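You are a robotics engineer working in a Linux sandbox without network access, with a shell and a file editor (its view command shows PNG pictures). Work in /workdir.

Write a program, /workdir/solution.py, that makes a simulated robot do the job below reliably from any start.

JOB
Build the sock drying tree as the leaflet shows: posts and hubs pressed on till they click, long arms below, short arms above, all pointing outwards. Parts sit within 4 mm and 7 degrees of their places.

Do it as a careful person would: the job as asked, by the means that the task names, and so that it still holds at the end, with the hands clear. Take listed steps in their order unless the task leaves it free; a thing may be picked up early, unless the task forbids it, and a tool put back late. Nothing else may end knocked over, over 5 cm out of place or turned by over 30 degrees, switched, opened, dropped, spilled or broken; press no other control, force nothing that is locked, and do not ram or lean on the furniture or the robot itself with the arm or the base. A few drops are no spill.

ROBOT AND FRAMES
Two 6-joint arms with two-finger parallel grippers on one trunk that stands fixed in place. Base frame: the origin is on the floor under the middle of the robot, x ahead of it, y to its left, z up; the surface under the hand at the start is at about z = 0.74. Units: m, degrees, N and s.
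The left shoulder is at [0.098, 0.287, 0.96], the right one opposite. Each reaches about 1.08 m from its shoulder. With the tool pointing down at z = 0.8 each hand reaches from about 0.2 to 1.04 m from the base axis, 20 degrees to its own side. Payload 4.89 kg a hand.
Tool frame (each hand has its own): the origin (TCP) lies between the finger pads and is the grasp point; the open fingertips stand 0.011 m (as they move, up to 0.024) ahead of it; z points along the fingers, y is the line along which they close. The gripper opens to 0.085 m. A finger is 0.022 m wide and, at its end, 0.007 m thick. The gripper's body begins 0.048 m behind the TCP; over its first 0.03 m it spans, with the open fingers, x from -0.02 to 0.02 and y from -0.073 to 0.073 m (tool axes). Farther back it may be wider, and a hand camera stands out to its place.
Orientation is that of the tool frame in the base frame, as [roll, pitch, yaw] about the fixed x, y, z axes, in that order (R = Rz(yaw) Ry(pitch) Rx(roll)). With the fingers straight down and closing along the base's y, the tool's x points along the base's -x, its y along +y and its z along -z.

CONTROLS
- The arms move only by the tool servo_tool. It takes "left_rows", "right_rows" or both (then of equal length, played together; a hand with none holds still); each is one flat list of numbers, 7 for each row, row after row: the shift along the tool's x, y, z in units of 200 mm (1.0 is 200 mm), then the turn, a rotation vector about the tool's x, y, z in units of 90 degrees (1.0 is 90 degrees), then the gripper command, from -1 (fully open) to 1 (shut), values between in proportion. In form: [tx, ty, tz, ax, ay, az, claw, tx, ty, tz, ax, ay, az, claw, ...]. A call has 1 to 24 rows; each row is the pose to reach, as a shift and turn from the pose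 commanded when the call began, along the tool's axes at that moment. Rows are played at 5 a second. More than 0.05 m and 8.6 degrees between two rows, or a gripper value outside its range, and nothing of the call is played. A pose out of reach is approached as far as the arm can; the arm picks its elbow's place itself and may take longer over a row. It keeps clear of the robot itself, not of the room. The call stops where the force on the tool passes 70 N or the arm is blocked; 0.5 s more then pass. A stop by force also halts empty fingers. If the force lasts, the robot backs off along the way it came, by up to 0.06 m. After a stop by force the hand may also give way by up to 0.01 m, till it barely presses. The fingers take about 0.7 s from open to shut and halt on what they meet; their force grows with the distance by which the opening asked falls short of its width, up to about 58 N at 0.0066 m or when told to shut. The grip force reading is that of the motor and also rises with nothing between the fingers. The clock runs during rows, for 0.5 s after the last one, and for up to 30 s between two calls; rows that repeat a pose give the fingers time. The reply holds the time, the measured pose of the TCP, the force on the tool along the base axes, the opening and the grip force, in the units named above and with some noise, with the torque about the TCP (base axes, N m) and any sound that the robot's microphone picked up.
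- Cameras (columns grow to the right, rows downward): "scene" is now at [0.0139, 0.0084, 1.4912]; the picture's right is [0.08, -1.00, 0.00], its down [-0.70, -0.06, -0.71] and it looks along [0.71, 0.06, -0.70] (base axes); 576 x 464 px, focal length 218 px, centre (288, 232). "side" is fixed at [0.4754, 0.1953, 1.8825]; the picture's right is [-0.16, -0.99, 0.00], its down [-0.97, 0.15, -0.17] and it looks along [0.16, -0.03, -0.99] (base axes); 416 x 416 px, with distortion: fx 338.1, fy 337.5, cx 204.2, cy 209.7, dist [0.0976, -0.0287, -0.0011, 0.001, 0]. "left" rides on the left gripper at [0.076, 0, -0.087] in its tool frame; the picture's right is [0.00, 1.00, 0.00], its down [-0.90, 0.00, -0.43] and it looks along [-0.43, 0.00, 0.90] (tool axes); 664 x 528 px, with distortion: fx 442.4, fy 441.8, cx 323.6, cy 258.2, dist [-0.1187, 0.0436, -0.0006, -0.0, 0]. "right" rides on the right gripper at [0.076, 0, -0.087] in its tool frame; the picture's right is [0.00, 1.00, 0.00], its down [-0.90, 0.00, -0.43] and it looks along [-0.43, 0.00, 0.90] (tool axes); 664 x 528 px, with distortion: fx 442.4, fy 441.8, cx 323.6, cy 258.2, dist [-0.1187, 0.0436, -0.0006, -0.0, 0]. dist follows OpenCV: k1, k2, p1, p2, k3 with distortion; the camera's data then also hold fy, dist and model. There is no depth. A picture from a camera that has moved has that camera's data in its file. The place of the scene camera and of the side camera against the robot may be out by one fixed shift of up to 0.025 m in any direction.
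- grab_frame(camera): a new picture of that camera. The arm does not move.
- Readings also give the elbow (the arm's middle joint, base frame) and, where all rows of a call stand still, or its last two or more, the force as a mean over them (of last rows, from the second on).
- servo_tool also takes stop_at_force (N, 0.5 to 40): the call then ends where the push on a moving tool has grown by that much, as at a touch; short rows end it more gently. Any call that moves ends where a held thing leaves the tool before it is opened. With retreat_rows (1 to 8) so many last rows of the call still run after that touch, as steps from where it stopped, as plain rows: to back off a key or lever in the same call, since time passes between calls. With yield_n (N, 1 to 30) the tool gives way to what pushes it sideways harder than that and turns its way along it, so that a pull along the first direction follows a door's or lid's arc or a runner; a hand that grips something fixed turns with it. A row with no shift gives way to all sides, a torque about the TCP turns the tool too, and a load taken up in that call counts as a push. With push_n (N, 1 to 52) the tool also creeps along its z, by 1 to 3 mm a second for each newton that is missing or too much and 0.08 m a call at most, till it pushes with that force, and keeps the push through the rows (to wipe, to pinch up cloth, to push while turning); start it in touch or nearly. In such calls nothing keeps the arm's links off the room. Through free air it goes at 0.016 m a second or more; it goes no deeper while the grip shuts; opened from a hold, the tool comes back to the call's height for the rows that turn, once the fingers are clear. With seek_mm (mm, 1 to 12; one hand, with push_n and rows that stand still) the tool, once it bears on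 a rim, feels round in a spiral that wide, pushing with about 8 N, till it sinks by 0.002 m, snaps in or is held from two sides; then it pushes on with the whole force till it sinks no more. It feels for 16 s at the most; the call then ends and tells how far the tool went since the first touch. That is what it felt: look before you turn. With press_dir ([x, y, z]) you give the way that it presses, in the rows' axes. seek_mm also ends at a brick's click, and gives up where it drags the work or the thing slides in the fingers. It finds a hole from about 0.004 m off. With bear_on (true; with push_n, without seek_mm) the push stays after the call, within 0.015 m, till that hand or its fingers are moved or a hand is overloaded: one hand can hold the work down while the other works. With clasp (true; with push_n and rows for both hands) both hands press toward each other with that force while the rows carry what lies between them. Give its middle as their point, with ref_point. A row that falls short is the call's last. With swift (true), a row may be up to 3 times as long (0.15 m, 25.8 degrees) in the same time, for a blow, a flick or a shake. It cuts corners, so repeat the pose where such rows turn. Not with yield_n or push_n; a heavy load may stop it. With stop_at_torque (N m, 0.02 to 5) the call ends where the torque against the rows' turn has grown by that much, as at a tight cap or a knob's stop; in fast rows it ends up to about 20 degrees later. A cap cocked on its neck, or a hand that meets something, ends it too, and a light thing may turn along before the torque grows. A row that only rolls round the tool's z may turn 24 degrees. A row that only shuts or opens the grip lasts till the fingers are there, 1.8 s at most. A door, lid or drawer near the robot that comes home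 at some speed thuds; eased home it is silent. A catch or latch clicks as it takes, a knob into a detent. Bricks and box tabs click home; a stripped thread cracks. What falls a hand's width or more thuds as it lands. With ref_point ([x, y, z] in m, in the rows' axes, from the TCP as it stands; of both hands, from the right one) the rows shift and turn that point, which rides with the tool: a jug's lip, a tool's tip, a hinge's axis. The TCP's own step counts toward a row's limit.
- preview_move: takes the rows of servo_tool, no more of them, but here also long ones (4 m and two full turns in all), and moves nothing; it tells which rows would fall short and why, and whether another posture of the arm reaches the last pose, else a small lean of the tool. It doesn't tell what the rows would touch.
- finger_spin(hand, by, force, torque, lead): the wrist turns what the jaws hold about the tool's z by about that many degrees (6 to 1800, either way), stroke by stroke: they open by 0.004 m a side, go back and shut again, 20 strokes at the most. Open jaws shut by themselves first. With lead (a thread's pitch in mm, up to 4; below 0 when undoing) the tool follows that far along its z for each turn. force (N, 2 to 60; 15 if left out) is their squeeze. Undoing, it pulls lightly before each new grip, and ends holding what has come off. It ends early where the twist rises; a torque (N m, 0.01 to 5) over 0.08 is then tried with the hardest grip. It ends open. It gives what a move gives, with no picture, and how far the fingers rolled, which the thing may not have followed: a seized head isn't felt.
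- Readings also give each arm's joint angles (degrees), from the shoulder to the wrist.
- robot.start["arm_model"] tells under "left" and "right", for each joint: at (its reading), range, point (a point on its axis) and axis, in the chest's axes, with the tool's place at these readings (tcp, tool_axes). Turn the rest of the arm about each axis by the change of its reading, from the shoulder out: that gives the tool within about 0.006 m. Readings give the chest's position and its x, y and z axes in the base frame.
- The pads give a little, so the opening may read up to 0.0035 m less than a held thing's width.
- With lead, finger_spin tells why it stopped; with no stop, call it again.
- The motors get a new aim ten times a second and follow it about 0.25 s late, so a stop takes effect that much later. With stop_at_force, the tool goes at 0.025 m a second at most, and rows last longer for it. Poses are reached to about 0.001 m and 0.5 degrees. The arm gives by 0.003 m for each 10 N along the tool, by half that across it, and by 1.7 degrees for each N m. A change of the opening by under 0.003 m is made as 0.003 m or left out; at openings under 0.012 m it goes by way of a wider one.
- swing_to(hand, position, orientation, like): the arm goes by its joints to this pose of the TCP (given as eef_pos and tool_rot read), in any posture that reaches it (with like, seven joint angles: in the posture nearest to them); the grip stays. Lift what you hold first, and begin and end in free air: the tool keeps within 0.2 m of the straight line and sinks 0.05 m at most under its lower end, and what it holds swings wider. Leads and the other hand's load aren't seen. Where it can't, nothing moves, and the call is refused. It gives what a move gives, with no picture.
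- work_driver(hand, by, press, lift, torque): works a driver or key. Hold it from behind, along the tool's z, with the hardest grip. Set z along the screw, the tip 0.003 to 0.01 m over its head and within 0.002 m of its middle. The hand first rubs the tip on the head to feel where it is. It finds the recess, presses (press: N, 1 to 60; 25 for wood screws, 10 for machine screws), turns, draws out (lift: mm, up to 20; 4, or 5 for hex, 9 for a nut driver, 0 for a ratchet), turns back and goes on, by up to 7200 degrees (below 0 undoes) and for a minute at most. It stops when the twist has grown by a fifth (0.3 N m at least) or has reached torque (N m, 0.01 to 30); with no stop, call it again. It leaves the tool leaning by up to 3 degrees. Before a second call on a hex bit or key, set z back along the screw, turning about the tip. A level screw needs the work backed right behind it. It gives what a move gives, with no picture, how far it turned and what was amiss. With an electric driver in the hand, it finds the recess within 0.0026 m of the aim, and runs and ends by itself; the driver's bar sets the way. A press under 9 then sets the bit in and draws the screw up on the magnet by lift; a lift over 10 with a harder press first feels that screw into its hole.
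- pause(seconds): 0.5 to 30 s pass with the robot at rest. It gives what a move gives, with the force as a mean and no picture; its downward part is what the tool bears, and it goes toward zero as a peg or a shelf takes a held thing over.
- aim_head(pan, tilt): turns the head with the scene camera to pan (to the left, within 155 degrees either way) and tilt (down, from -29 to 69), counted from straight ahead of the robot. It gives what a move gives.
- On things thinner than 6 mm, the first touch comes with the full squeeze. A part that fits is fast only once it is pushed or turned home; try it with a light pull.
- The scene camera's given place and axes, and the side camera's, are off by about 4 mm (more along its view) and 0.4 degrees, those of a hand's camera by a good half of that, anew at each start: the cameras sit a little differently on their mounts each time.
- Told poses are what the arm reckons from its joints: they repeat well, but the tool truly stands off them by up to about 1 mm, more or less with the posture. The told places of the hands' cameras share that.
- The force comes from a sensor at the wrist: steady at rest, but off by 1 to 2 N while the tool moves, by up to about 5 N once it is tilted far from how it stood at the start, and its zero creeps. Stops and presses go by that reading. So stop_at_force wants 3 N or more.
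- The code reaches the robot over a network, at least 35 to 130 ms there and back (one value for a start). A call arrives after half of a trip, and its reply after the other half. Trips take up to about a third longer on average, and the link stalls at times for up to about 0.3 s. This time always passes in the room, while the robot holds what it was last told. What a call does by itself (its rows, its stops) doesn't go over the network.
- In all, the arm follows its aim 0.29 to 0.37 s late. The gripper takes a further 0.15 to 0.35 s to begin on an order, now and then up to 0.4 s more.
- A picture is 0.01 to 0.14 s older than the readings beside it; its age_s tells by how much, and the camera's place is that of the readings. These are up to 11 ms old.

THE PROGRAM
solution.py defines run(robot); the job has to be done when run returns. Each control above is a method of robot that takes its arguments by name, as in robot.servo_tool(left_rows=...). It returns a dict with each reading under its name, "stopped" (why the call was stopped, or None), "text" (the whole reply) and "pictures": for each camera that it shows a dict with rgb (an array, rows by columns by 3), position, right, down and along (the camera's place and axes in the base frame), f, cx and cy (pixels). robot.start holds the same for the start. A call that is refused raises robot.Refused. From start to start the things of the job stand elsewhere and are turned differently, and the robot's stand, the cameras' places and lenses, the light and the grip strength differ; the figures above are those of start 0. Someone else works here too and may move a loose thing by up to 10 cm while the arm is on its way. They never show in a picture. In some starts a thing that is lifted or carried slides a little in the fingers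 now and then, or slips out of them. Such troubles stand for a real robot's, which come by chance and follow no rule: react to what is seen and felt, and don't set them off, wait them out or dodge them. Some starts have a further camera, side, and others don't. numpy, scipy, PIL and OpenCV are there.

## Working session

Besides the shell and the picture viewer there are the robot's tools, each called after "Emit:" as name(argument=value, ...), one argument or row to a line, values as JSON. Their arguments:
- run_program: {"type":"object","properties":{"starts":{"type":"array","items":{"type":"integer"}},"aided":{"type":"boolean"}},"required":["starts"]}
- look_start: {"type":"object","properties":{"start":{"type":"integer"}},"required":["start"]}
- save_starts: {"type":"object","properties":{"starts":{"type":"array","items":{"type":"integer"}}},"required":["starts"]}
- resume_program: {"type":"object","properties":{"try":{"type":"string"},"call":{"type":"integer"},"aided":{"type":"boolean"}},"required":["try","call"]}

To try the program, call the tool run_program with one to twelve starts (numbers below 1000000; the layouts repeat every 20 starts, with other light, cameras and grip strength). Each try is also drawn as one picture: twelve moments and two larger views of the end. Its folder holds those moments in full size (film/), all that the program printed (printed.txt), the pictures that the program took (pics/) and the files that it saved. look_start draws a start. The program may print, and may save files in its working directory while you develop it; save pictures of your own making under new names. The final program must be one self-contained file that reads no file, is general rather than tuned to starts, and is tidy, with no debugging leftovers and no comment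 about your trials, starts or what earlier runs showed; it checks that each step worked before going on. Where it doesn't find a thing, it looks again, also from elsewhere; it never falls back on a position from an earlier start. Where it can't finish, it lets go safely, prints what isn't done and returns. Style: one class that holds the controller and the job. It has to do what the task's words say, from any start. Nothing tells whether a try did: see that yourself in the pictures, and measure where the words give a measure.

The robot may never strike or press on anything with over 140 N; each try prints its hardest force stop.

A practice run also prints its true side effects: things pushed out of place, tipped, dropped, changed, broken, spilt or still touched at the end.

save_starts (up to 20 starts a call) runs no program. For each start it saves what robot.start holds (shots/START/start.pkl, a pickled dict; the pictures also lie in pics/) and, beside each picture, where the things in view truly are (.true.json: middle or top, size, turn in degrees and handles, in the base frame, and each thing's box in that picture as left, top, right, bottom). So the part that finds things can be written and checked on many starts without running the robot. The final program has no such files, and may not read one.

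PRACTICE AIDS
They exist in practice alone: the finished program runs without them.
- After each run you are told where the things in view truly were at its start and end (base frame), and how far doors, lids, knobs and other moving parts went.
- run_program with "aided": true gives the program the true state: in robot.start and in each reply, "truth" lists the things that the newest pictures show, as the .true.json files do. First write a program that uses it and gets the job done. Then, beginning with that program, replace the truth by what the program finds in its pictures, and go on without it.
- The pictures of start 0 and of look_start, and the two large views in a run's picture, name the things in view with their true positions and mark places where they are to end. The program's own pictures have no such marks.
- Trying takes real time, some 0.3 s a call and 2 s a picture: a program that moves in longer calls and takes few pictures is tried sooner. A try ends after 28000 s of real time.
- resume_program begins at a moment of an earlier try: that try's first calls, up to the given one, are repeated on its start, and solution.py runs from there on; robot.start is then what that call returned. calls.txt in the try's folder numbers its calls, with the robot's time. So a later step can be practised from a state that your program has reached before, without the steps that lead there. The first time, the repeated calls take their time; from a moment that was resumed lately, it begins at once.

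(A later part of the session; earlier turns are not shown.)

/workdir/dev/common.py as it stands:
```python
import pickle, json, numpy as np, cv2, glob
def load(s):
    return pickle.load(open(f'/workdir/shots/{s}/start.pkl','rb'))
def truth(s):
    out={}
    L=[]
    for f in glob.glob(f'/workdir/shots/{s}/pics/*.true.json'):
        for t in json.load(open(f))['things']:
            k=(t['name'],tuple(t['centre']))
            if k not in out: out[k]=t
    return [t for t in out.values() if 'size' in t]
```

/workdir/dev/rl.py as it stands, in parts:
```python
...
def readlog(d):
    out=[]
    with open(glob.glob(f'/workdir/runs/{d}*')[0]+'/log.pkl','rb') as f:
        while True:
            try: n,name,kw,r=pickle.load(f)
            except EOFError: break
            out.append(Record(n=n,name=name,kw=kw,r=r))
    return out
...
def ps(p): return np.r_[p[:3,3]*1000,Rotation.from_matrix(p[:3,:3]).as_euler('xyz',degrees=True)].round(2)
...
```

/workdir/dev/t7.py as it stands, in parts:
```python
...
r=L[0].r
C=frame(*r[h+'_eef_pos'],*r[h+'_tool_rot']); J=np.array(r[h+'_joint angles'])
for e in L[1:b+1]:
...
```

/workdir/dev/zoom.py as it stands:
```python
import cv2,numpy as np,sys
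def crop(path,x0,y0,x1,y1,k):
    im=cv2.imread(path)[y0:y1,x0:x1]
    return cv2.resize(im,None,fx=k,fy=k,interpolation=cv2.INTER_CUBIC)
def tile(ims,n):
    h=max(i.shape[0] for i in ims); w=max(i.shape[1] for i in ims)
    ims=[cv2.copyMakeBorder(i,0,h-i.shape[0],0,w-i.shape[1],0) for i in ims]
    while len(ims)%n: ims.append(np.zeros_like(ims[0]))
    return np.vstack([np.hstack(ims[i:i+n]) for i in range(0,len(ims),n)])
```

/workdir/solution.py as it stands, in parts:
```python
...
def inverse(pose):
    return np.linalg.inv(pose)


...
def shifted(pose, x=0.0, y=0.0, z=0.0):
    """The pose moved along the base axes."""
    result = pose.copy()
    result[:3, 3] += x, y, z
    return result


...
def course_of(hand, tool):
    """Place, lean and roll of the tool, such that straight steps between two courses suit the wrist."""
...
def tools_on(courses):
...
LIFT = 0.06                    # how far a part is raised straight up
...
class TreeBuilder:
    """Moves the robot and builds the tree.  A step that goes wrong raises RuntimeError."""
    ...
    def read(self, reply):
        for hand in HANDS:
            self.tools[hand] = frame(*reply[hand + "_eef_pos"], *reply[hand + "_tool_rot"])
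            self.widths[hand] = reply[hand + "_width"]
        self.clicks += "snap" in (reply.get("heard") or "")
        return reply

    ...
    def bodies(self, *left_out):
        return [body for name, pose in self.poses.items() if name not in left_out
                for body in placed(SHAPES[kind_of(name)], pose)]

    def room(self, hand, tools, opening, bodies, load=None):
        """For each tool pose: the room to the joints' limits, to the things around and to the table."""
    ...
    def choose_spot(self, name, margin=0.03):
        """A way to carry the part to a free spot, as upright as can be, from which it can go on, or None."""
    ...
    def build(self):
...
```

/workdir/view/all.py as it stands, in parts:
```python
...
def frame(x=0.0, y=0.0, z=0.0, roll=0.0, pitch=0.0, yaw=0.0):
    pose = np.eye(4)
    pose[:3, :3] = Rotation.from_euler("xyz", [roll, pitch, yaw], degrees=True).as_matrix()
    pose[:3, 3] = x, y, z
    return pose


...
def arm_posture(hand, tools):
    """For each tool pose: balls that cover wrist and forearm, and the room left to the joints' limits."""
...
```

View /workdir/view/a.png

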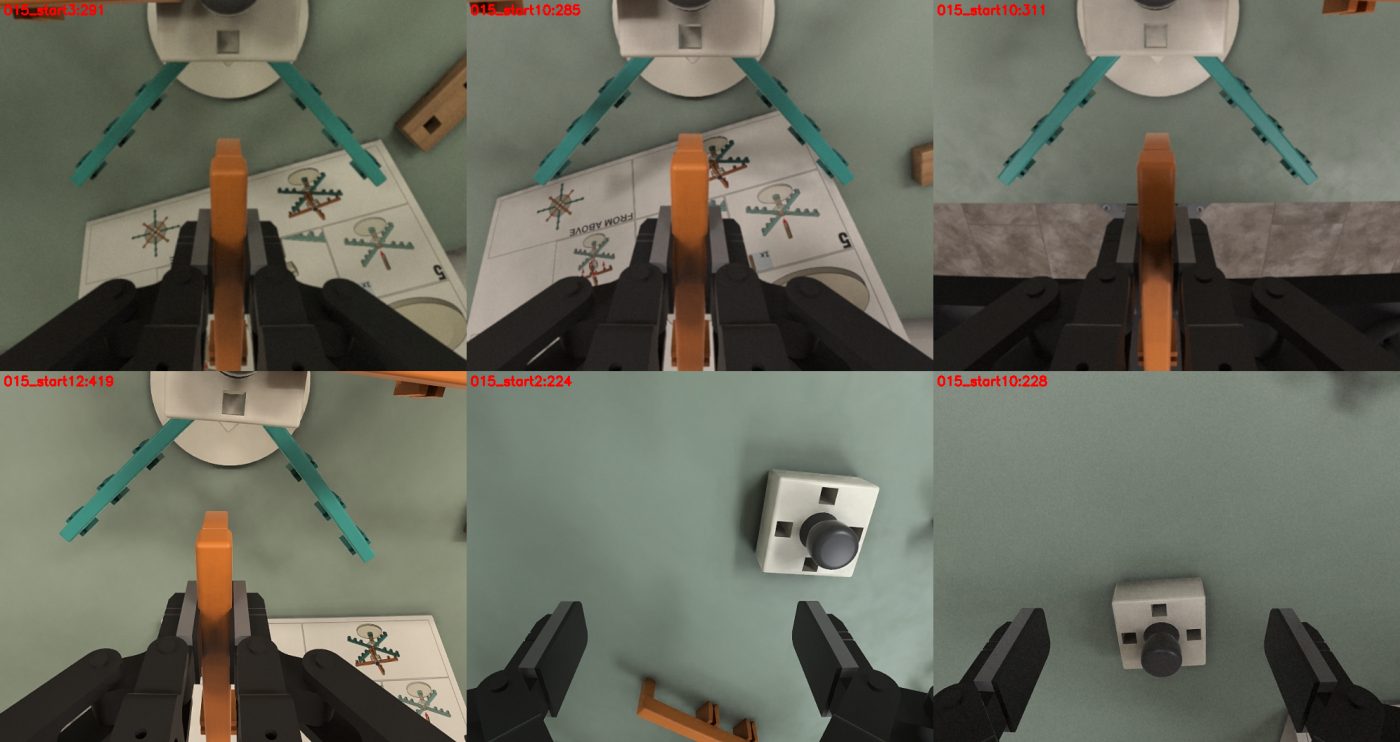

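```bash
cd /workdir; grep -n "" runs/015_start1/dev.txt | sed -n '/\[28[0-9]/,/TROUBLE 412/p' | cut -d: -f2- | cut -c1-150 | head -70; cat dev/t6.py
```

```text
  [284] sight short arm 2 [675.2, -308.1, 740.0, 0.0, 0.0, -157.8] sc 0.85 f 0.90 v 1.00 
  [286] sight short arm 2 [675.2, -308.1, 740.0, 0.0, 0.0, -157.8] sc 0.86 f 0.90 v 1.00 
  [295] load short arm 2 [0.1, 0.1, 0.1, -0.1, -0.0, -0.2] sc 0.96 f 0.71 v 0.77 
  [295] sight foot [616.5, 100.6, 740.0, 0.0, 0.0, 45.0] sc 0.86 f 0.69 v 0.26 
TROUBLE 298 the right hand fell short of its aim
  [301] load short arm 2 [-0.1, 0.0, -0.0, -0.1, 2.5, 0.0] sc 0.91 f 0.69 v 0.81 
  [303] load short arm 2 [-0.0, 0.1, -0.0, -0.0, -0.1, -0.1] sc 0.93 f 0.66 v 0.81 
  [306 t=644.4] stopped=stopped in row 9 (right hand): the force on the tool changed by as much as was asked; the commanded pose now l heard=None
  [309] sight short arm 2 [820.7, 22.1, 740.0, 0.0, 0.0, 90.3] sc 0.90 f 0.85 v 1.00 
   seated short arm 1 [1.6, 0.2, -3.3, -0.2, 0.4, -0.1]
[309 t=647.5] pick right short arm 3 0
  [313] sight short arm 3 [779.9, -172.9, 740.0, 0.0, 0.0, -153.0] sc 0.87 f 0.95 v 1.00 
  [315] sight short arm 3 [780.1, -172.5, 740.0, 0.0, 0.0, -153.0] sc 0.88 f 0.92 v 1.00 
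  [325] load short arm 3 [-0.0, 0.1, -0.0, 0.0, -0.0, -0.1] sc 0.94 f 0.61 v 0.76 
  [325] sight foot [616.5, 100.8, 740.0, 0.0, 0.0, 45.0] sc 0.92 f 0.91 v 0.26 
  [327] load short arm 3 [0.1, -0.0, 0.0, -0.0, -0.1, -0.2] sc 0.90 f 0.65 v 0.76 
  [327] sight foot [616.3, 100.8, 740.0, 0.0, 0.0, 44.8] sc 0.85 f 0.78 v 0.97 
  [329 t=694.4] stopped=stopped in row 14 (right hand): the force on the tool changed by as much as was asked; the commanded pose now  heard=None
  [329] touch 0 0 short arm 3 1.6
  [330] push short arm 3 1.3
  [334] sight short arm 3 [593.5, 100.7, 955.8, 0.4, 1.2, -179.9] sc 0.96 f 0.87 v 0.86 
   seated short arm 1 [1.4, 0.0, -3.3, -0.2, 0.4, 0.0]
   seated short arm 3 [1.3, 0.1, -1.2, 0.4, 1.2, 0.2]
[334 t=700.9] pick right short arm 4 0
  [336] sight short arm 4 [541.7, -245.0, 740.0, 0.0, 0.0, 134.2] sc 0.87 f 0.94 v 1.00 
  [338] sight short arm 4 [541.8, -244.9, 740.0, 0.0, 0.0, 134.2] sc 0.88 f 0.90 v 1.00 
  [345] load short arm 4 [0.1, 0.1, 0.0, -0.1, -0.1, -0.2] sc 0.94 f 0.82 v 0.77 
  [345] sight foot [616.0, 100.2, 740.0, 0.0, 0.0, 44.9] sc 0.84 f 0.76 v 0.23 
TROUBLE 345 the foot is not where it was
  [348] load short arm 4 [0.0, 0.0, 0.0, -0.0, -0.0, -0.0] sc 0.94 f 0.86 v 0.77 
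  [357] identify foot [616.4, 100.8, 740.0, 0.0, 0.0, 44.9] sc 0.65 f 0.57 v 0.75 
  [359] load short arm 4 [0.0, -0.0, 0.1, 0.1, 0.2, -0.1] sc 0.93 f 0.82 v 0.77 
  [362 t=767.5] stopped=stopped in row 8 (right hand): the force on the tool changed by as much as was asked; the commanded pose now l heard=None
  [365] sight short arm 4 [459.4, -79.2, 740.0, 0.0, 0.0, -45.1] sc 0.89 f 0.96 v 1.00 
   seated short arm 1 [1.4, 0.1, -3.3, -0.2, 0.4, -0.0]
[365 t=770.7] pick right short arm 4 0
  [367] sight short arm 4 [459.5, -79.1, 740.0, 0.0, 0.0, -45.1] sc 0.90 f 0.97 v 1.00 
  [369] sight short arm 4 [459.4, -78.9, 740.0, 0.0, 0.0, -45.1] sc 0.90 f 0.95 v 1.00 
  [375] load short arm 4 [-0.1, 0.1, 0.0, -0.0, -0.2, -0.2] sc 0.94 f 0.85 v 0.77 
  [375] sight foot [616.0, 100.3, 740.0, 0.0, 0.0, 44.8] sc 0.86 f 0.72 v 0.27 
  [377] load short arm 4 [0.0, 0.0, 0.0, 0.1, 0.0, -0.0] sc 0.91 f 0.89 v 0.76 
  [377] sight foot [616.0, 100.6, 740.0, 0.0, 0.0, 44.9] sc 0.85 f 0.73 v 0.91 
  [379 t=794.3] stopped=stopped in row 14 (right hand): the force on the tool changed by as much as was asked; the commanded pose now  heard=None
  [379] touch 0 0 short arm 4 1.5
  [380] push short arm 4 1.2
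  [384] sight short arm 4 [638.0, 100.5, 956.4, -0.3, 0.9, -0.0] sc 0.94 f 0.78 v 0.85 
   seated short arm 1 [1.5, -0.3, -3.3, -0.2, 0.4, -0.1]
   seated short arm 4 [0.5, -0.2, -0.6, -0.3, 0.9, 0.0]
[384 t=800.9] pick right short arm 2 0
  [387] sight short arm 2 [820.6, 22.2, 740.0, 0.0, 0.0, 90.2] sc 0.90 f 0.89 v 1.00 
  [389] sight short arm 2 [820.6, 22.7, 740.0, 0.0, 0.0, 90.2] sc 0.90 f 0.89 v 1.00 
TROUBLE 393 the right hand has no free route
  [396] load short arm 2 [0.0, 0.1, 0.0, -0.1, 0.1, -0.4] sc 0.94 f 0.68 v 0.77 
  [398] load short arm 2 [0.0, -0.0, 0.0, 0.1, -0.1, 0.0] sc 0.94 f 0.70 v 0.77 
  [401 t=832.7] stopped=stopped in row 9 (right hand): the force on the tool changed by as much as was asked; the commanded pose now l heard=None
  [404] sight short arm 2 [820.0, 22.0, 740.0, 0.0, 0.0, 89.7] sc 0.90 f 0.88 v 1.00 
   seated short arm 1 [1.5, -0.3, -3.3, -0.2, 0.4, -0.1]
[404 t=835.6] pick right short arm 2 0
  [406] sight short arm 2 [819.9, 21.6, 740.0, 0.0, 0.0, 89.7] sc 0.90 f 0.88 v 1.00 
  [408] sight short arm 2 [820.1, 21.8, 740.0, 0.0, 0.0, 89.8] sc 0.90 f 0.82 v 1.00 
TROUBLE 412 the right hand has no free route
from rl import *
import sys
L=readlog(sys.argv[1])
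a,b=int(sys.argv[2]),int(sys.argv[3])
ref=None
for e in L[a:b+1]:
    r=e.r
    if e.name!='servo_tool': print(e.n,e.name); continue
    h='left' if 'left_rows' in e.kw else 'right'
    T=frame(*r[h+'_eef_pos'],*r[h+'_tool_rot'])
    if ref is None: ref=T
    d=inverse(ref)@T
    print(e.n,r['time'],ps(d),'F',(T[:3,:3].T@np.array(r[h+'_ft_force'])).round(1),'M',(T[:3,:3].T@np.array(r[h+'_torque'])).round(3),r[h+'_width'],{k:v for k,v in e.kw.items() if 'rows' not in k and k!='press_dir'})
```

```bash
cd /workdir/dev; cat > t30.py <<'EOF'
from rl import *
L=readlog(sys.argv[1])
for e in L[int(sys.argv[2]):int(sys.argv[3])+1]:
    r=e.r
    if e.name!='servo_tool': print(e.n,e.name); continue
    h='left' if 'left_rows' in e.kw else 'right'
    T=frame(*r[h+'_eef_pos'],*r[h+'_tool_rot'])
    print(e.n,h,len(e.kw[h+'_rows'])//7,ps(T).round(1),r[h+'_joint angles'],np.round(r[h+'_ft_force'],0),'slack %.3f'%arm_posture(h,T[None])[1][0],(r['stopped'] or '')[:60], re.sub(r'\n.*','',r['text'],flags=re.S)[:150] if len(sys.argv)>4 else '')
EOF
python t30.py 015_start1 290 302 1; python t30.py 015_start7 366 386 1
```

```text
290 left 24 [ 418.   498.6 1121.5  179.8    0.2 -179.9] [-33.8, -21.0, 0.0, 110.1, 89.4, 90.0, -33.6] [ 1.  0. -0.] slack 0.180  time: 644.2
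291 right 13 [ 638.9 -329.7  980.1  180.     0.1 -112.5] [-4.4, 14.6, 0.0, 97.7, 112.3, 89.9, -72.0] [-0. -2.  1.] slack 0.175  time: 647.5
292 right 15 [ 858.7 -158.7  842.5 -179.8    0.3  -45. ] [8.8, 56.3, 0.0, 50.1, 106.4, 89.6, -126.2] [-1. -2.  1.] slack 0.068  time: 651.2
293 grab_frame
294 right 4 [ 858.9 -159.4  808.2  179.9   -0.1  -44.5] [8.9, 58.2, 0.0, 51.8, 110.0, 90.1, -126.6] [ 0. -2.  1.] slack 0.073  time: 653.0
295 grab_frame
296 right 3 [ 858.8 -159.3  797.9  179.9   -0.1  -44.5] [8.9, 58.8, 0.0, 52.2, 111.0, 90.1, -126.6] [-0. -1.  1.] slack 0.074  time: 654.6
297 right 6 [ 858.8 -159.2  767.5  179.9   -0.1  -44.5] [8.9, 60.8, 0.0, 53.0, 113.8, 90.1, -126.6] [-0. -1.  1.] slack 0.077  time: 656.5
298 right 2 [ 859.  -160.   767.7  179.9   -0.1  -44.7] [8.9, 60.7, 0.0, 53.1, 113.8, 90.1, -126.4] [-0. -1.  1.] slack 0.077  time: 658.8
299 right 4 [ 858.8 -160.   827.5  179.9   -0.1  -44.7] [8.9, 57.1, 0.0, 51.0, 108.1, 90.1, -126.4] [-1. -1. -0.] slack 0.070  time: 660.3
300 right 22 [ 795.3 -112.1 1015.7  179.8    0.3 -119.8] [12.9, 43.7, 0.0, 47.7, 91.4, 89.6, -47.3] [-0. -2.  0.] slack 0.061  time: 665.4
301 right 15 [ 730.4  -63.  1015.8  179.9    0.   164.9] [17.9, 37.2, 0.0, 58.7, 96.0, 90.0, 32.9] [ 0. -1.  0.] slack 0.096  time: 669.1
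302 right 17 [ 666.4  -14.8 1015.7 -179.9    0.    89.4] [23.2, 32.8, 0.0, 66.0, 98.7, 90.0, 113.8] [ 0. -2.  0.] slack 0.102  time: 673.2
366 grab_frame
367 right 2 [ 570.8  207.3 1031.7  179.9   -0.4  -60.1] [41.4, 46.3, 0.0, 40.6, 86.8, 90.4, -78.4] [-0.  0.  0.] slack 0.042  time: 806.4
368 right 20 [ 570.9  207.4 1072.1  179.9   -0.4  -60.1] [41.4, 47.3, 0.0, 33.0, 80.1, 90.4, -78.4] [-0.  0. -1.] slack 0.024  time: 811.2
369 grab_frame
370 right 13 [ 494.2 -146.1 1094.8 -179.8    0.  -120.2] [17.2, 0.8, 0.0, 96.2, 97.2, 90.1, -42.6] [-0.  0.  0.] slack 0.179  time: 815.1
371 right 15 [ 419.1 -499.6 1119.8  179.9    0.3  179.8] [-34.1, -20.7, 0.0, 110.1, 89.5, 89.8, -33.9] [ 0.  0. -0.] slack 0.179  time: 818.9
372 left 20 [ 493.5  172.9  969.8 -148.3    0.  -117.4] [9.3, -4.5, 0.0, 135.8, 161.8, 80.6, 74.5] [-4.  5. 12.] slack 0.089  time: 823.6
373 left 2 [ 494.   172.1  969.9 -148.8    0.1 -117.7] [9.5, -4.4, 0.0, 135.3, 160.8, 80.8, 74.2] [-6.  5. 22.] slack 0.092  time: 824.8
374 left 2 [ 493.6  172.2  968.7 -148.7    0.2 -117.9] [9.5, -4.3, 0.0, 135.5, 161.2, 80.7, 74.1] [-9.  6. 30.] slack 0.090  time: 826.0
375 right 2 [ 418.5 -499.6 1119.5  179.9    0.3  179.9] [-34.0, -20.7, 0.0, 110.2, 89.6, 89.7, -33.9] [ 0.  0. -0.] slack 0.179  time: 828.1
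376 grab_frame
377 left 3 [ 494.   172.   968.8 -149.     0.3 -117.9] [9.6, -4.2, 0.0, 135.3, 160.9, 80.9, 74.0] [-12.   6.  40.] slack 0.092  time: 830.0
378 left 2 [ 493.8  172.1  968.9 -149.1    0.  -118. ] [9.3, -4.2, 0.0, 135.2, 160.5, 80.5, 73.9] [-12.   5.  48.] slack 0.092  time: 831.2
379 left 2 [ 494.1  172.   968.4 -148.7    0.  -118.1] [9.2, -4.1, 0.0, 135.4, 161.2, 80.3, 73.7] [-14.   5.  56.] slack 0.090  time: 832.4
380 right 2 [ 418.  -499.9 1119.7  179.9    0.3  179.9] [-34.0, -20.7, 0.0, 110.2, 89.6, 89.7, -33.9] [-0.  0. -0.] slack 0.179  time: 833.5
381 grab_frame
382 left 3 [ 493.7  171.9  968.4 -148.9    0.4 -117.9] [9.6, -4.0, 0.0, 135.3, 161.2, 81.0, 74.1] [-13.   4.  64.] slack 0.091  time: 835.4
383 left 2 [ 494.   171.6  965.6 -148.1    0.1 -117.7] [9.5, -3.9, 0.0, 136.2, 162.9, 80.6, 74.4] [-2.  1. -2.] slack 0.086 stopped in row 2 (left hand): the force on the tool passed i time: 836.4
384 right 2 [ 418.2 -499.7 1119.2  179.9    0.3  179.9] [-34.1, -20.9, 0.0, 110.3, 89.6, 89.7, -34.0] [ 0. -0. -0.] slack 0.179  time: 838.5
385 grab_frame
386 left 3 [ 494.6  172.6  967.9 -151.3    0.2 -117.8] [9.9, -4.1, 0.0, 133.8, 157.2, 81.7, 74.0] [-3.  0.  0.] slack 0.102  time: 840.3
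```

```bash
cd /workdir; grep -h "push .* arm" runs/015_*/dev.txt | awk '{print $NF}' | sort -n | tr '\n' ' '; echo; grep -h "seated" runs/015_*/dev.txt | grep -v "short arm 1 \[1.[3-6], .*-3.3" | sed 's/.*\[//; s/\]//' | awk -F, '{printf "%s/%s ", $1,$3}'; echo;  grep -h "push .* post\|push .* hub" runs/015_*/dev.txt | awk '{printf "%s%s ", substr($3,1,4),$NF}'
```

```text
-2.3 -0.6 -0.2 0.2 0.2 0.3 0.4 0.4 0.4 0.4 0.5 0.5 0.5 0.6 0.6 0.6 0.6 0.6 0.7 0.7 0.7 0.7 0.8 0.8 0.8 0.8 0.8 0.8 0.8 0.8 0.8 0.8 0.8 0.9 0.9 0.9 0.9 0.9 0.9 1.0 1.0 1.0 1.0 1.0 1.0 1.0 1.0 1.1 1.1 1.1 1.1 1.1 1.2 1.2 1.2 1.2 1.2 1.2 1.2 1.3 1.3 1.3 1.4 1.4 1.5 1.5 1.5 1.6 1.6 1.7 1.7 1.8 1.9 1.9 2.1 2.3 2.9 14.9 14.9 16.2 16.4 17.2 17.5 
-0.7/ 1.0 1.8/ -1.6 0.2/ 0.5 -0.4/ 1.3 1.8/ -3.3 1.3/ -1.2 0.5/ -0.6 0.1/ -0.6 -0.0/ 0.1 0.2/ -1.2 0.1/ 0.9 1.2/ -1.2 1.3/ -1.7 1.1/ -1.2 0.0/ -0.6 -1.2/ -1.3 0.3/ 0.3 0.4/ -0.2 1.9/ -1.4 1.0/ -1.8 0.9/ -1.1 1.7/ -1.8 0.8/ -0.5 -0.1/ -0.0 1.6/ -0.7 0.3/ 0.4 1.1/ 4.6 0.7/ 4.6 1.4/ -1.9 0.7/ 4.6 1.1/ -0.7 1.8/ -1.7 0.1/ -0.1 0.0/ 0.3 0.2/ -0.2 1.2/ -2.2 1.3/ -1.1 1.0/ -1.4 0.9/ -1.6 0.1/ -0.2 0.4/ -0.5 0.4/ -0.2 0.2/ -0.1 1.4/ -0.3 1.2/ -1.6 1.6/ -2.1 1.4/ -1.5 0.3/ -0.5 0.4/ -0.5 0.9/ -1.1 0.2/ -0.5 0.7/ -1.8 1.6/ -2.1 1.8/ -1.3 1.5/ -1.5 0.5/ -1.2 0.7/ -0.9 2.1/ -1.8 -0.7/ -0.6 1.4/ -1.9 1.2/ -1.3 1.4/ -1.4 2.1/ -1.3 -0.3/ 0.1 0.4/ -0.1 0.2/ -0.9 0.3/ -0.1 0.8/ 0.9 1.0/ -1.5 0.8/ -0.8 1.2/ -1.4 0.1/ 0.2 1.5/ -0.9 1.8/ -1.6 0.0/ 0.3 1.3/ -2.6 0.8/ -1.3 1.1/ -1.6 1.2/ -1.7 
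thic1.3 midd1.2 thin1.3 knob1.4 thic0.8 midd1.7 thin0.8 knob1.7 thic0.9 midd1.3 thin1.0 knob1.7 thic1.2 midd1.6 thin1.2 knob1.6 thic0.9 midd1.1 thin1.4 knob1.5 thic1.0 midd1.1 thin1.0 knob1.8 thic0.6 midd1.2 thin0.8 knob1.7 thic0.4 midd1.2 thin0.7 knob1.6 thic0.9 midd1.3 thin-0.0 knob1.6 thic1.1 midd1.3 thin0.6 knob1.7 
```

```bash
cd /workdir/dev; sed -i "s#glob.glob(f'/workdir/runs/{d}\*')\[0\]#sorted(glob.glob(f'/workdir/runs/{d}*'))[0]#g" rl.py; python t30.py 015_start1 290 302; python t30.py 015_start12 378 395;  python - <<'EOF'
from rl import *
L=readlog('015_start7'); print([(e.n,e.r.get('left_width')) for e in L[369:374]])
EOF
grep -B3 -A8 "TROUBLE 385" ../runs/015_start12/dev.txt | cut -c1-150
```

```text
290 right 5 [ 645.9 -320.   835.  -179.7   -0.1   22.2] [-3.5, 26.4, 0.0, 106.0, 132.4, 89.7, 154.3] [-0. -0.  0.] slack 0.031  
291 right 8 [ 646.4 -319.6 1066.5 -179.7   -0.1   22.2] [-3.4, 12.6, 0.0, 87.1, 99.7, 89.7, 154.4] [-0.  0. -0.] slack 0.031  
292 right 16 [ 636.5 -148.1 1065.4 -179.9   -0.1  104.7] [13.1, 18.6, 0.0, 79.5, 98.0, 89.9, 88.4] [ 0. -1.  0.] slack 0.146  
293 right 16 [ 625.6   22.4 1065.1 -179.7   -0.3 -172.5] [27.3, 30.5, 0.0, 62.2, 92.4, 90.2, 19.8] [-0.  0.  0.] slack 0.108  
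294 right 20 [ 616.5  194.1 1030.1  179.8   -0.3  -90. ] [38.5, 50.9, 0.0, 32.5, 83.1, 90.1, -51.5] [-0.  0.  0.] slack 0.024  
295 grab_frame
296 right 4 [ 616.1  155.1 1027.3 -179.4   -0.3  -90. ] [36.5, 44.2, 0.0, 45.3, 89.7, 90.6, -53.5] [ 0.  4. 15.] slack 0.054  
297 right 2 [ 616.9  154.9 1027.  -179.9   -0.1  -90.5] [36.3, 44.5, 0.0, 44.7, 89.1, 90.1, -53.2] [-1.  5. 27.] slack 0.053  
298 right 2 [ 616.4  155.9 1025.8 -179.7    0.5  -90. ] [36.2, 44.0, 0.0, 45.8, 90.4, 89.7, -53.7] [-0.  9. 38.] slack 0.056  
299 right 2 [ 616.4  156.  1025.6 -179.7    0.6  -90. ] [36.2, 44.0, 0.0, 45.8, 90.4, 89.7, -53.7] [-0.  9. 37.] slack 0.056  
300 right 21 [ 617.3  152.6 1044.6  179.5    0.3  -90. ] [36.0, 44.3, 0.0, 42.4, 86.5, 89.5, -54.0] [-0.  0. -0.] slack 0.046  
301 grab_frame
302 right 20 [ 820.4   53.   836.  -179.8    2.1  -90.2] [22.8, 67.0, 0.0, 30.4, 98.4, 88.2, -67.0] [ 0.  0. -0.] slack 0.019  
378 right 6 [ 759.7 -183.2  774.9  180.     0.   116.2] [8.2, 47.1, 0.0, 79.4, 126.5, 90.0, 72.0] [-0. -1.  1.] slack 0.174  
379 right 2 [ 759.7 -183.2  774.9  180.     0.   116.2] [8.2, 47.1, 0.0, 79.4, 126.5, 90.0, 72.0] [-1. -1.  1.] slack 0.174  
380 right 4 [ 760.2 -183.2  835.1  180.     0.   116.2] [8.2, 42.5, 0.0, 77.5, 120.1, 89.9, 72.0] [ 1. -2.  0.] slack 0.170  
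381 right 8 [ 760.2 -183.1 1066.   180.     0.   116.2] [8.2, 33.6, 0.0, 57.3, 90.9, 89.9, 72.0] [ 0. -2.  0.] slack 0.091  
382 right 16 [ 697.6 -114.  1066.2 -179.9    0.  -162.8] [14.7, 28.5, 0.0, 65.2, 93.7, 90.1, -2.5] [-0. -2. -0.] slack 0.119  
383 right 16 [ 635.5  -45.3 1067.9  179.9    0.1  -81.4] [21.8, 25.6, 0.0, 69.3, 94.7, 89.9, -76.8] [ 0. -5.  3.] slack 0.136  
384 right 20 [ 571.7   25.5 1029.5  180.    -0.1   -0.7] [29.7, 25.0, 0.0, 75.8, 100.9, 90.1, -149.6] [ 0. -2.  0.] slack 0.039  
385 grab_frame
386 right 2 [ 571.8   25.5 1029.6  180.    -0.1   -0.7] [29.7, 25.1, 0.0, 75.7, 100.8, 90.1, -149.6] [-0. -2. -0.] slack 0.039  
387 right 21 [ 571.2   25.8 1042.2  179.9    0.    -0.7] [29.7, 24.8, 0.0, 74.2, 99.0, 90.1, -149.6] [-2. -2. -2.] slack 0.039 stopped in row 10 (right hand): the force on the tool change 
388 right 24 [ 522.1   26.6 1042.8  180.    -0.1   -0.7] [32.0, 19.7, 0.0, 81.3, 101.2, 90.1, -147.3] [ 0. -2. -0.] slack 0.043  
389 right 20 [ 522.1   26.2 1082.2  180.    -0.1   -0.7] [32.0, 18.9, 0.0, 76.6, 95.6, 90.1, -147.3] [ 0. -2. -0.] slack 0.043  
390 grab_frame
391 right 2 [ 522.1   26.3 1082.1  180.    -0.1   -0.7] [32.0, 18.9, 0.0, 76.6, 95.6, 90.1, -147.3] [ 0. -1. -0.] slack 0.043  
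392 grab_frame
393 right 2 [ 522.1   26.3 1082.1  180.    -0.1   -0.7] [32.0, 18.9, 0.0, 76.6, 95.6, 90.1, -147.3] [ 0. -2. -1.] slack 0.043  
394 grab_frame
395 right 2 [ 522.1   26.3 1082.1  180.    -0.1   -0.7] [32.0, 18.9, 0.0, 76.6, 95.6, 90.1, -147.3] [ 0. -2. -1.] slack 0.043  
[(369, None), (370, 0.0344), (371, 0.0344), (372, 0.0866), (373, 0.0866)]
  [374] sight short arm 3 [746.0, -154.6, 740.0, 0.0, 0.0, -63.8] sc 0.89 f 0.99 v 1.00 
  [376] sight short arm 3 [746.1, -154.6, 740.0, 0.0, 0.0, -63.8] sc 0.90 f 0.97 v 1.00 
  [385] load short arm 3 [-4.0, -0.0, -5.5, 0.0, 41.3, -0.0] sc 0.73 f 0.55 v 0.55 
TROUBLE 385 the short arm has slid far in the fingers
  [387 t=843.0] stopped=stopped in row 10 (right hand): the force on the tool changed by as much as was asked; the commanded pose now  heard=None
  [390] load short arm 3 [0.0, 0.1, -0.1, -0.0, 0.0, 0.0] sc 0.81 f 0.55 v 0.79 
TROUBLE 390 the right hand has no free route
  [392] load short arm 3 [0.0, 0.0, -0.0, -0.0, 0.0, 0.0] sc 0.81 f 0.58 v 0.79 
TROUBLE 392 the right hand has no free route
  [394] load short arm 3 [0.0, 0.0, -0.0, -0.0, -0.0, 0.0] sc 0.81 f 0.57 v 0.79 
TROUBLE 394 the right hand has no free route
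  [396] load short arm 3 [0.0, 0.0, -0.0, -0.0, -0.0, 0.0] sc 0.81 f 0.55 v 0.79 
```

```bash
cd /workdir; sed -n '/TROUBLE 394/,/TROUBLE 631/p' runs/015_start12/dev.txt | cut -c1-150; ls runs/015_start12/film | head -20
```

```text
TROUBLE 394 the right hand has no free route
  [396] load short arm 3 [0.0, 0.0, -0.0, -0.0, -0.0, 0.0] sc 0.81 f 0.55 v 0.79 
  [402 t=898.0] stopped=stopped in row 18 (right hand): the force on the tool changed by as much as was asked; the commanded pose now  heard=None
  [403 t=899.5] stopped= heard=thud
  [409] identify short arm 3 [964.1, -440.1, 740.0, 0.0, 0.0, 179.5] sc 0.85 f 0.94 v 1.00 
   seated short arm 1 [0.7, -0.0, 4.6, 0.1, 2.6, 0.1]
[409 t=910.2] pick right short arm 4 0
  [411] sight short arm 4 [680.9, -300.0, 740.0, 0.0, 0.0, -8.0] sc 0.89 f 0.94 v 1.00 
  [413] sight short arm 4 [681.4, -300.0, 740.0, 0.0, 0.0, -8.1] sc 0.90 f 0.98 v 1.00 
  [419] load short arm 4 [0.2, 0.3, 0.1, -0.1, -0.0, -0.1] sc 0.93 f 0.88 v 0.77 
  [419] sight foot [659.4, 26.7, 740.0, 0.0, 0.0, 41.0] sc 0.71 f 0.43 v 0.07 
TROUBLE 419 the foot is not where it was
  [422] load short arm 4 [0.1, -0.0, 0.0, -0.0, -0.0, -0.0] sc 0.93 f 0.89 v 0.77 
  [444] identify foot [661.1, 34.1, 740.0, 0.0, 0.0, 40.1] sc 0.75 f 0.61 v 0.94 
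  [446] load short arm 4 [-0.1, -0.0, -0.0, 0.1, 0.1, -0.0] sc 0.91 f 0.89 v 0.77 
  [449 t=1003.3] stopped=stopped in row 9 (right hand): the force on the tool changed by as much as was asked; the commanded pose now l heard=None
  [452] sight short arm 4 [562.1, -439.8, 740.0, 0.0, 0.0, 0.0] sc 0.89 f 0.97 v 1.00 
[452 t=1006.3] pick right short arm 4 0
  [454] sight short arm 4 [562.2, -439.8, 740.0, 0.0, 0.0, 0.0] sc 0.88 f 1.00 v 1.00 
  [456] sight short arm 4 [562.5, -439.7, 740.0, 0.0, 0.0, -0.0] sc 0.88 f 1.00 v 1.00 
  [463] load short arm 4 [0.0, 0.2, 0.0, -0.0, -0.1, -0.1] sc 0.93 f 0.90 v 0.75 
  [463] sight foot [660.2, 32.6, 740.0, 0.0, 0.0, 40.2] sc 0.87 f 0.91 v 0.32 
  [465] load short arm 4 [0.1, 0.1, 0.0, -0.1, -0.1, 0.0] sc 0.92 f 0.83 v 0.75 
  [465] sight foot [660.3, 32.9, 740.0, 0.0, 0.0, 40.0] sc 0.82 f 0.77 v 0.84 
  [467 t=1031.0] stopped=stopped in row 14 (right hand): the force on the tool changed by as much as was asked; the commanded pose now  heard=None
  [467] touch 0 0 short arm 4 1.3
  [468] push short arm 4 1.1
  [472] sight short arm 4 [682.8, 30.8, 956.3, -0.0, 1.2, -4.8] sc 0.93 f 0.96 v 0.86 
   seated short arm 4 [1.1, -0.2, -0.7, -0.0, 1.2, 0.1]
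[472 t=1037.7] pick left short arm 1 0
  [476] sight short arm 1 [640.7, 25.0, 960.6, 0.8, 1.7, 179.9] sc 0.02 f 0.04 v 0.93 
TROUBLE 476 the short arm is not where it was
TROUBLE 526 the short arm is not to be seen
TROUBLE 576 the short arm is not to be seen
TROUBLE 626 the short arm is not to be seen
  [631] identify short arm 1 [575.8, 90.4, 740.0, 0.0, 0.0, -4.1] sc 0.75 f 0.46 v 0.53 
TROUBLE 631 no hand can move the short arm to a better spot
00_0s.png
01_59s.png
02_98s.png
03_166s.png
04_237s.png
05_332s.png
06_513s.png
07_710s.png
08_923s.png
09_1086s.png
10_1276s.png
11_1424s.png
```

```bash
cd /workdir/dev; cp ../solution.py sol_015.py; cat > replay.py <<'EOF'
# replay.py solution_file run n  -> pickles the builder's state at the first TROUBLE at/after call n
import os; os.environ['OMP_NUM_THREADS']=os.environ['OPENBLAS_NUM_THREADS']='1'
import sys,pickle,cv2,glob
src=open(sys.argv[1]).read(); G={'__name__':'sol'}; exec(src,G)
d=sys.argv[2]; stops=[int(a) for a in sys.argv[3:]]
f=open(f'/workdir/runs/{d}/log.pkl','rb')
def nxt():
    n,name,kw,r=pickle.load(f)
    if r.get('pictures'): r['pictures']={k:{**p,'rgb':cv2.imdecode(p['rgb'],1)} for k,p in r['pictures'].items()}
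    return name,r
class R:
    Refused=KeyError
    def __init__(s): s.start=nxt()[1]; s.n=0; s.t=0
    def __getattr__(s,name):
        def call(**kw):
            s.n+=1; nm,r=nxt(); assert nm==name,(s.n,nm,name); return r
        return call
def log(*a):
    if a[0]=='TROUBLE' and a[1]>=stops[0]:
        pickle.dump({k:v for k,v in vars(b).items() if k not in('robot','dbg')},open(f'/workdir/runs/{d}/state_{a[1]}.pkl','wb')); print(a); stops.pop(0)
        if not stops: sys.exit()
G['_log']=log
b=G['TreeBuilder'](R()); b.build()
EOF
cat >> rl.py <<'EOF'
def state(d,n):
    b=TreeBuilder.__new__(TreeBuilder); vars(b).update(pickle.load(open(f'/workdir/runs/{d}/state_{n}.pkl','rb'))); return b
def _log(*a): print(*a)
def _ps(p): return ps(p).round(1).tolist()
EOF
time python replay.py sol_015.py 015_start12 390; cat > t31.py <<'EOF'
from rl import *
b=state('015_start12',390); h='right'; ld=b.loads[h]
way=b.choose_spot(ld.name); print(way.cost,ps(way.spot)); goal=shifted(way.spot@inverse(ld.grip),z=LIFT); print(ps(goal), ps(b.aims[h]))
print(b.room(h,np.array([b.aims[h],goal]),b.widths[h],b.bodies(),ld), course_of(h,b.aims[h]),course_of(h,goal))
s,e=course_of(h,b.aims[h]),course_of(h,goal)
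for z in (1.082,1.15,1.2):
    p=np.vstack([np.linspace(s,[*s[:2],z,*s[3:]],3),np.linspace([*s[:2],z,*s[3:]],[*e[:2],z,*e[3:]],8),np.linspace([*e[:2],z,*e[3:]],e,6)])
    print(z,b.room(h,tools_on(p),b.widths[h],b.bodies(),ld).T.round(3))
EOF
python t31.py
```

```text
('TROUBLE', 390, RuntimeError('the right hand has no free route'))
0.6890450343850852 [ 580.   -217.75  740.      0.      0.     90.  ]
[ 580.04 -189.96  826.34  179.95   41.29  -90.04] [ 521.66   26.46 1082.33  179.95   -0.05   -0.7 ]
[[0.0432 0.04   0.2639]
 [0.0491 0.0244 0.0582]] [ 0.5217  0.0265  1.0823 -0.0009 -0.0009  3.1294] [ 0.58   -0.19    0.8263  0.7206  0.0004  1.5704]
1.082 [[0.043 0.043 0.043 0.043 0.057 0.071 0.084 0.096 0.082 0.064 0.049 0.049 0.049 0.049 0.049 0.049 0.049]
 [0.04  0.04  0.04  0.04  0.036 0.031 0.04  0.04  0.04  0.04  0.04  0.04  0.04  0.04  0.026 0.016 0.024]
 [0.264 0.264 0.264 0.264 0.265 0.268 0.274 0.283 0.293 0.303 0.314 0.314 0.263 0.212 0.16  0.109 0.058]]
1.15 [[0.043 0.043 0.043 0.043 0.057 0.071 0.084 0.096 0.082 0.064 0.049 0.049 0.049 0.049 0.049 0.049 0.049]
 [0.04  0.04  0.04  0.04  0.04  0.04  0.04  0.04  0.04  0.04  0.04  0.04  0.04  0.04  0.04  0.017 0.024]
 [0.264 0.298 0.332 0.332 0.333 0.336 0.342 0.351 0.361 0.371 0.382 0.382 0.317 0.252 0.188 0.123 0.058]]
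1.2 [[0.043 0.043 0.043 0.043 0.057 0.071 0.084 0.096 0.082 0.064 0.049 0.049 0.049 0.049 0.049 0.049 0.049]
 [0.04  0.04  0.04  0.04  0.04  0.04  0.04  0.04  0.04  0.04  0.04  0.04  0.04  0.04  0.04  0.017 0.024]
 [0.264 0.323 0.382 0.382 0.383 0.386 0.392 0.401 0.411 0.421 0.432 0.432 0.357 0.282 0.208 0.133 0.058]]
real	1m47.418s
user	1m45.782s
sys	0m0.298s
```

```bash
cd /workdir; for s in 7 11 12; do grep -B7 -A9 "touch 1.6 0" runs/015_start$s/dev.txt | grep -v stopped= | cut -c1-130; echo; done
```

```text
  [210] sight foot [615.6, 125.2, 740.0, 0.0, 0.0, 75.3] sc 0.96 f 0.92 v 0.35 
  [212] load long arm 1 [0.0, 0.0, -0.0, 0.0, -0.0, -0.0] sc 0.91 f 0.77 v 0.71 
  [212] sight foot [616.2, 125.1, 740.0, 0.0, 0.0, 75.3] sc 0.82 f 0.77 v 0.83 
  [214] touch 0 0 long arm 1 17.5
  [215] push long arm 1 17.2
  [219] touch 1.6 0 long arm 1 17.7
  [220] push long arm 1 17.5
  [224] touch -1.6 0 long arm 1 15.6
  [225] push long arm 1 -2.3
  [228] sight long arm 1 [610.7, 105.0, 848.4, 0.2, 1.3, -104.7] sc 0.93 f 0.97 v 0.85 
   seated long arm 1 [-0.7, -0.1, -0.6, 0.2, 1.3, -0.0]
[228 t=512.1] pick left thin post 1
  [231] sight thin post [714.2, 345.7, 740.0, 0.0, 0.0, -78.7] sc 0.83 f 0.90 v 0.98 
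  [233] sight thin post [713.9, 345.4, 740.0, 0.0, 0.0, -78.8] sc 0.85 f 0.86 v 0.88 

  [167] sight foot [740.9, -24.6, 740.0, 0.0, 0.0, 74.4] sc 0.99 f 0.74 v 0.39 
  [169] load long arm 2 [-0.0, -0.0, -0.1, 0.1, 0.1, -0.0] sc 0.92 f 0.73 v 0.67 
  [169] sight foot [740.9, -24.5, 740.0, 0.0, 0.0, 74.4] sc 0.87 f 0.77 v 0.95 
  [171] touch 0 0 long arm 2 16.6
  [172] push long arm 2 16.4
  [176] touch 1.6 0 long arm 2 16.5
  [177] push long arm 2 16.2
  [181] touch -1.6 0 long arm 2 14.6
  [182] push long arm 2 2.9
  [184] ease -2 long arm 2 -2.4
  [188] sight long arm 2 [735.0, -43.9, 847.7, 0.2, 1.2, -105.6] sc 0.94 f 0.94 v 0.86 
   seated long arm 2 [-1.2, -0.4, -1.3, 0.2, 1.2, 0.0]
[188 t=403.5] pick right long arm 3 0
  [193] sight long arm 3 [622.4, 244.3, 740.0, 0.0, 0.0, -3.7] sc 0.96 f 0.95 v 1.00 

  [327] sight foot [665.6, 24.2, 740.0, 0.0, 0.0, 44.7] sc 0.92 f 0.93 v 0.97 
  [329] load short arm 1 [0.1, -0.0, 0.1, 0.1, -0.2, -0.0] sc 0.93 f 0.78 v 0.77 
  [329] sight foot [665.7, 24.1, 740.0, 0.0, 0.0, 44.6] sc 0.93 f 0.93 v 0.97 
  [331] touch 0 0 short arm 1 15.3
  [332] push short arm 1 14.9
  [336] touch 1.6 0 short arm 1 15.2
  [337] push short arm 1 14.9
  [341] touch -1.6 0 short arm 1 0.6
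  [342] push short arm 1 0.2
  [346] sight short arm 1 [643.1, 24.3, 961.6, 0.1, 2.6, 179.6] sc 0.95 f 0.98 v 0.96 
   seated short arm 1 [1.1, -0.1, 4.6, 0.1, 2.6, -0.1]
[346 t=752.0] pick right short arm 2 0
  [351] sight short arm 2 [579.1, -261.2, 740.0, 0.0, 0.0, -89.9] sc 0.89 f 0.98 v 1.00 
  [353] sight short arm 2 [578.9, -261.4, 740.0, 0.0, 0.0, -89.9] sc 0.91 f 0.96 v 1.00 
```

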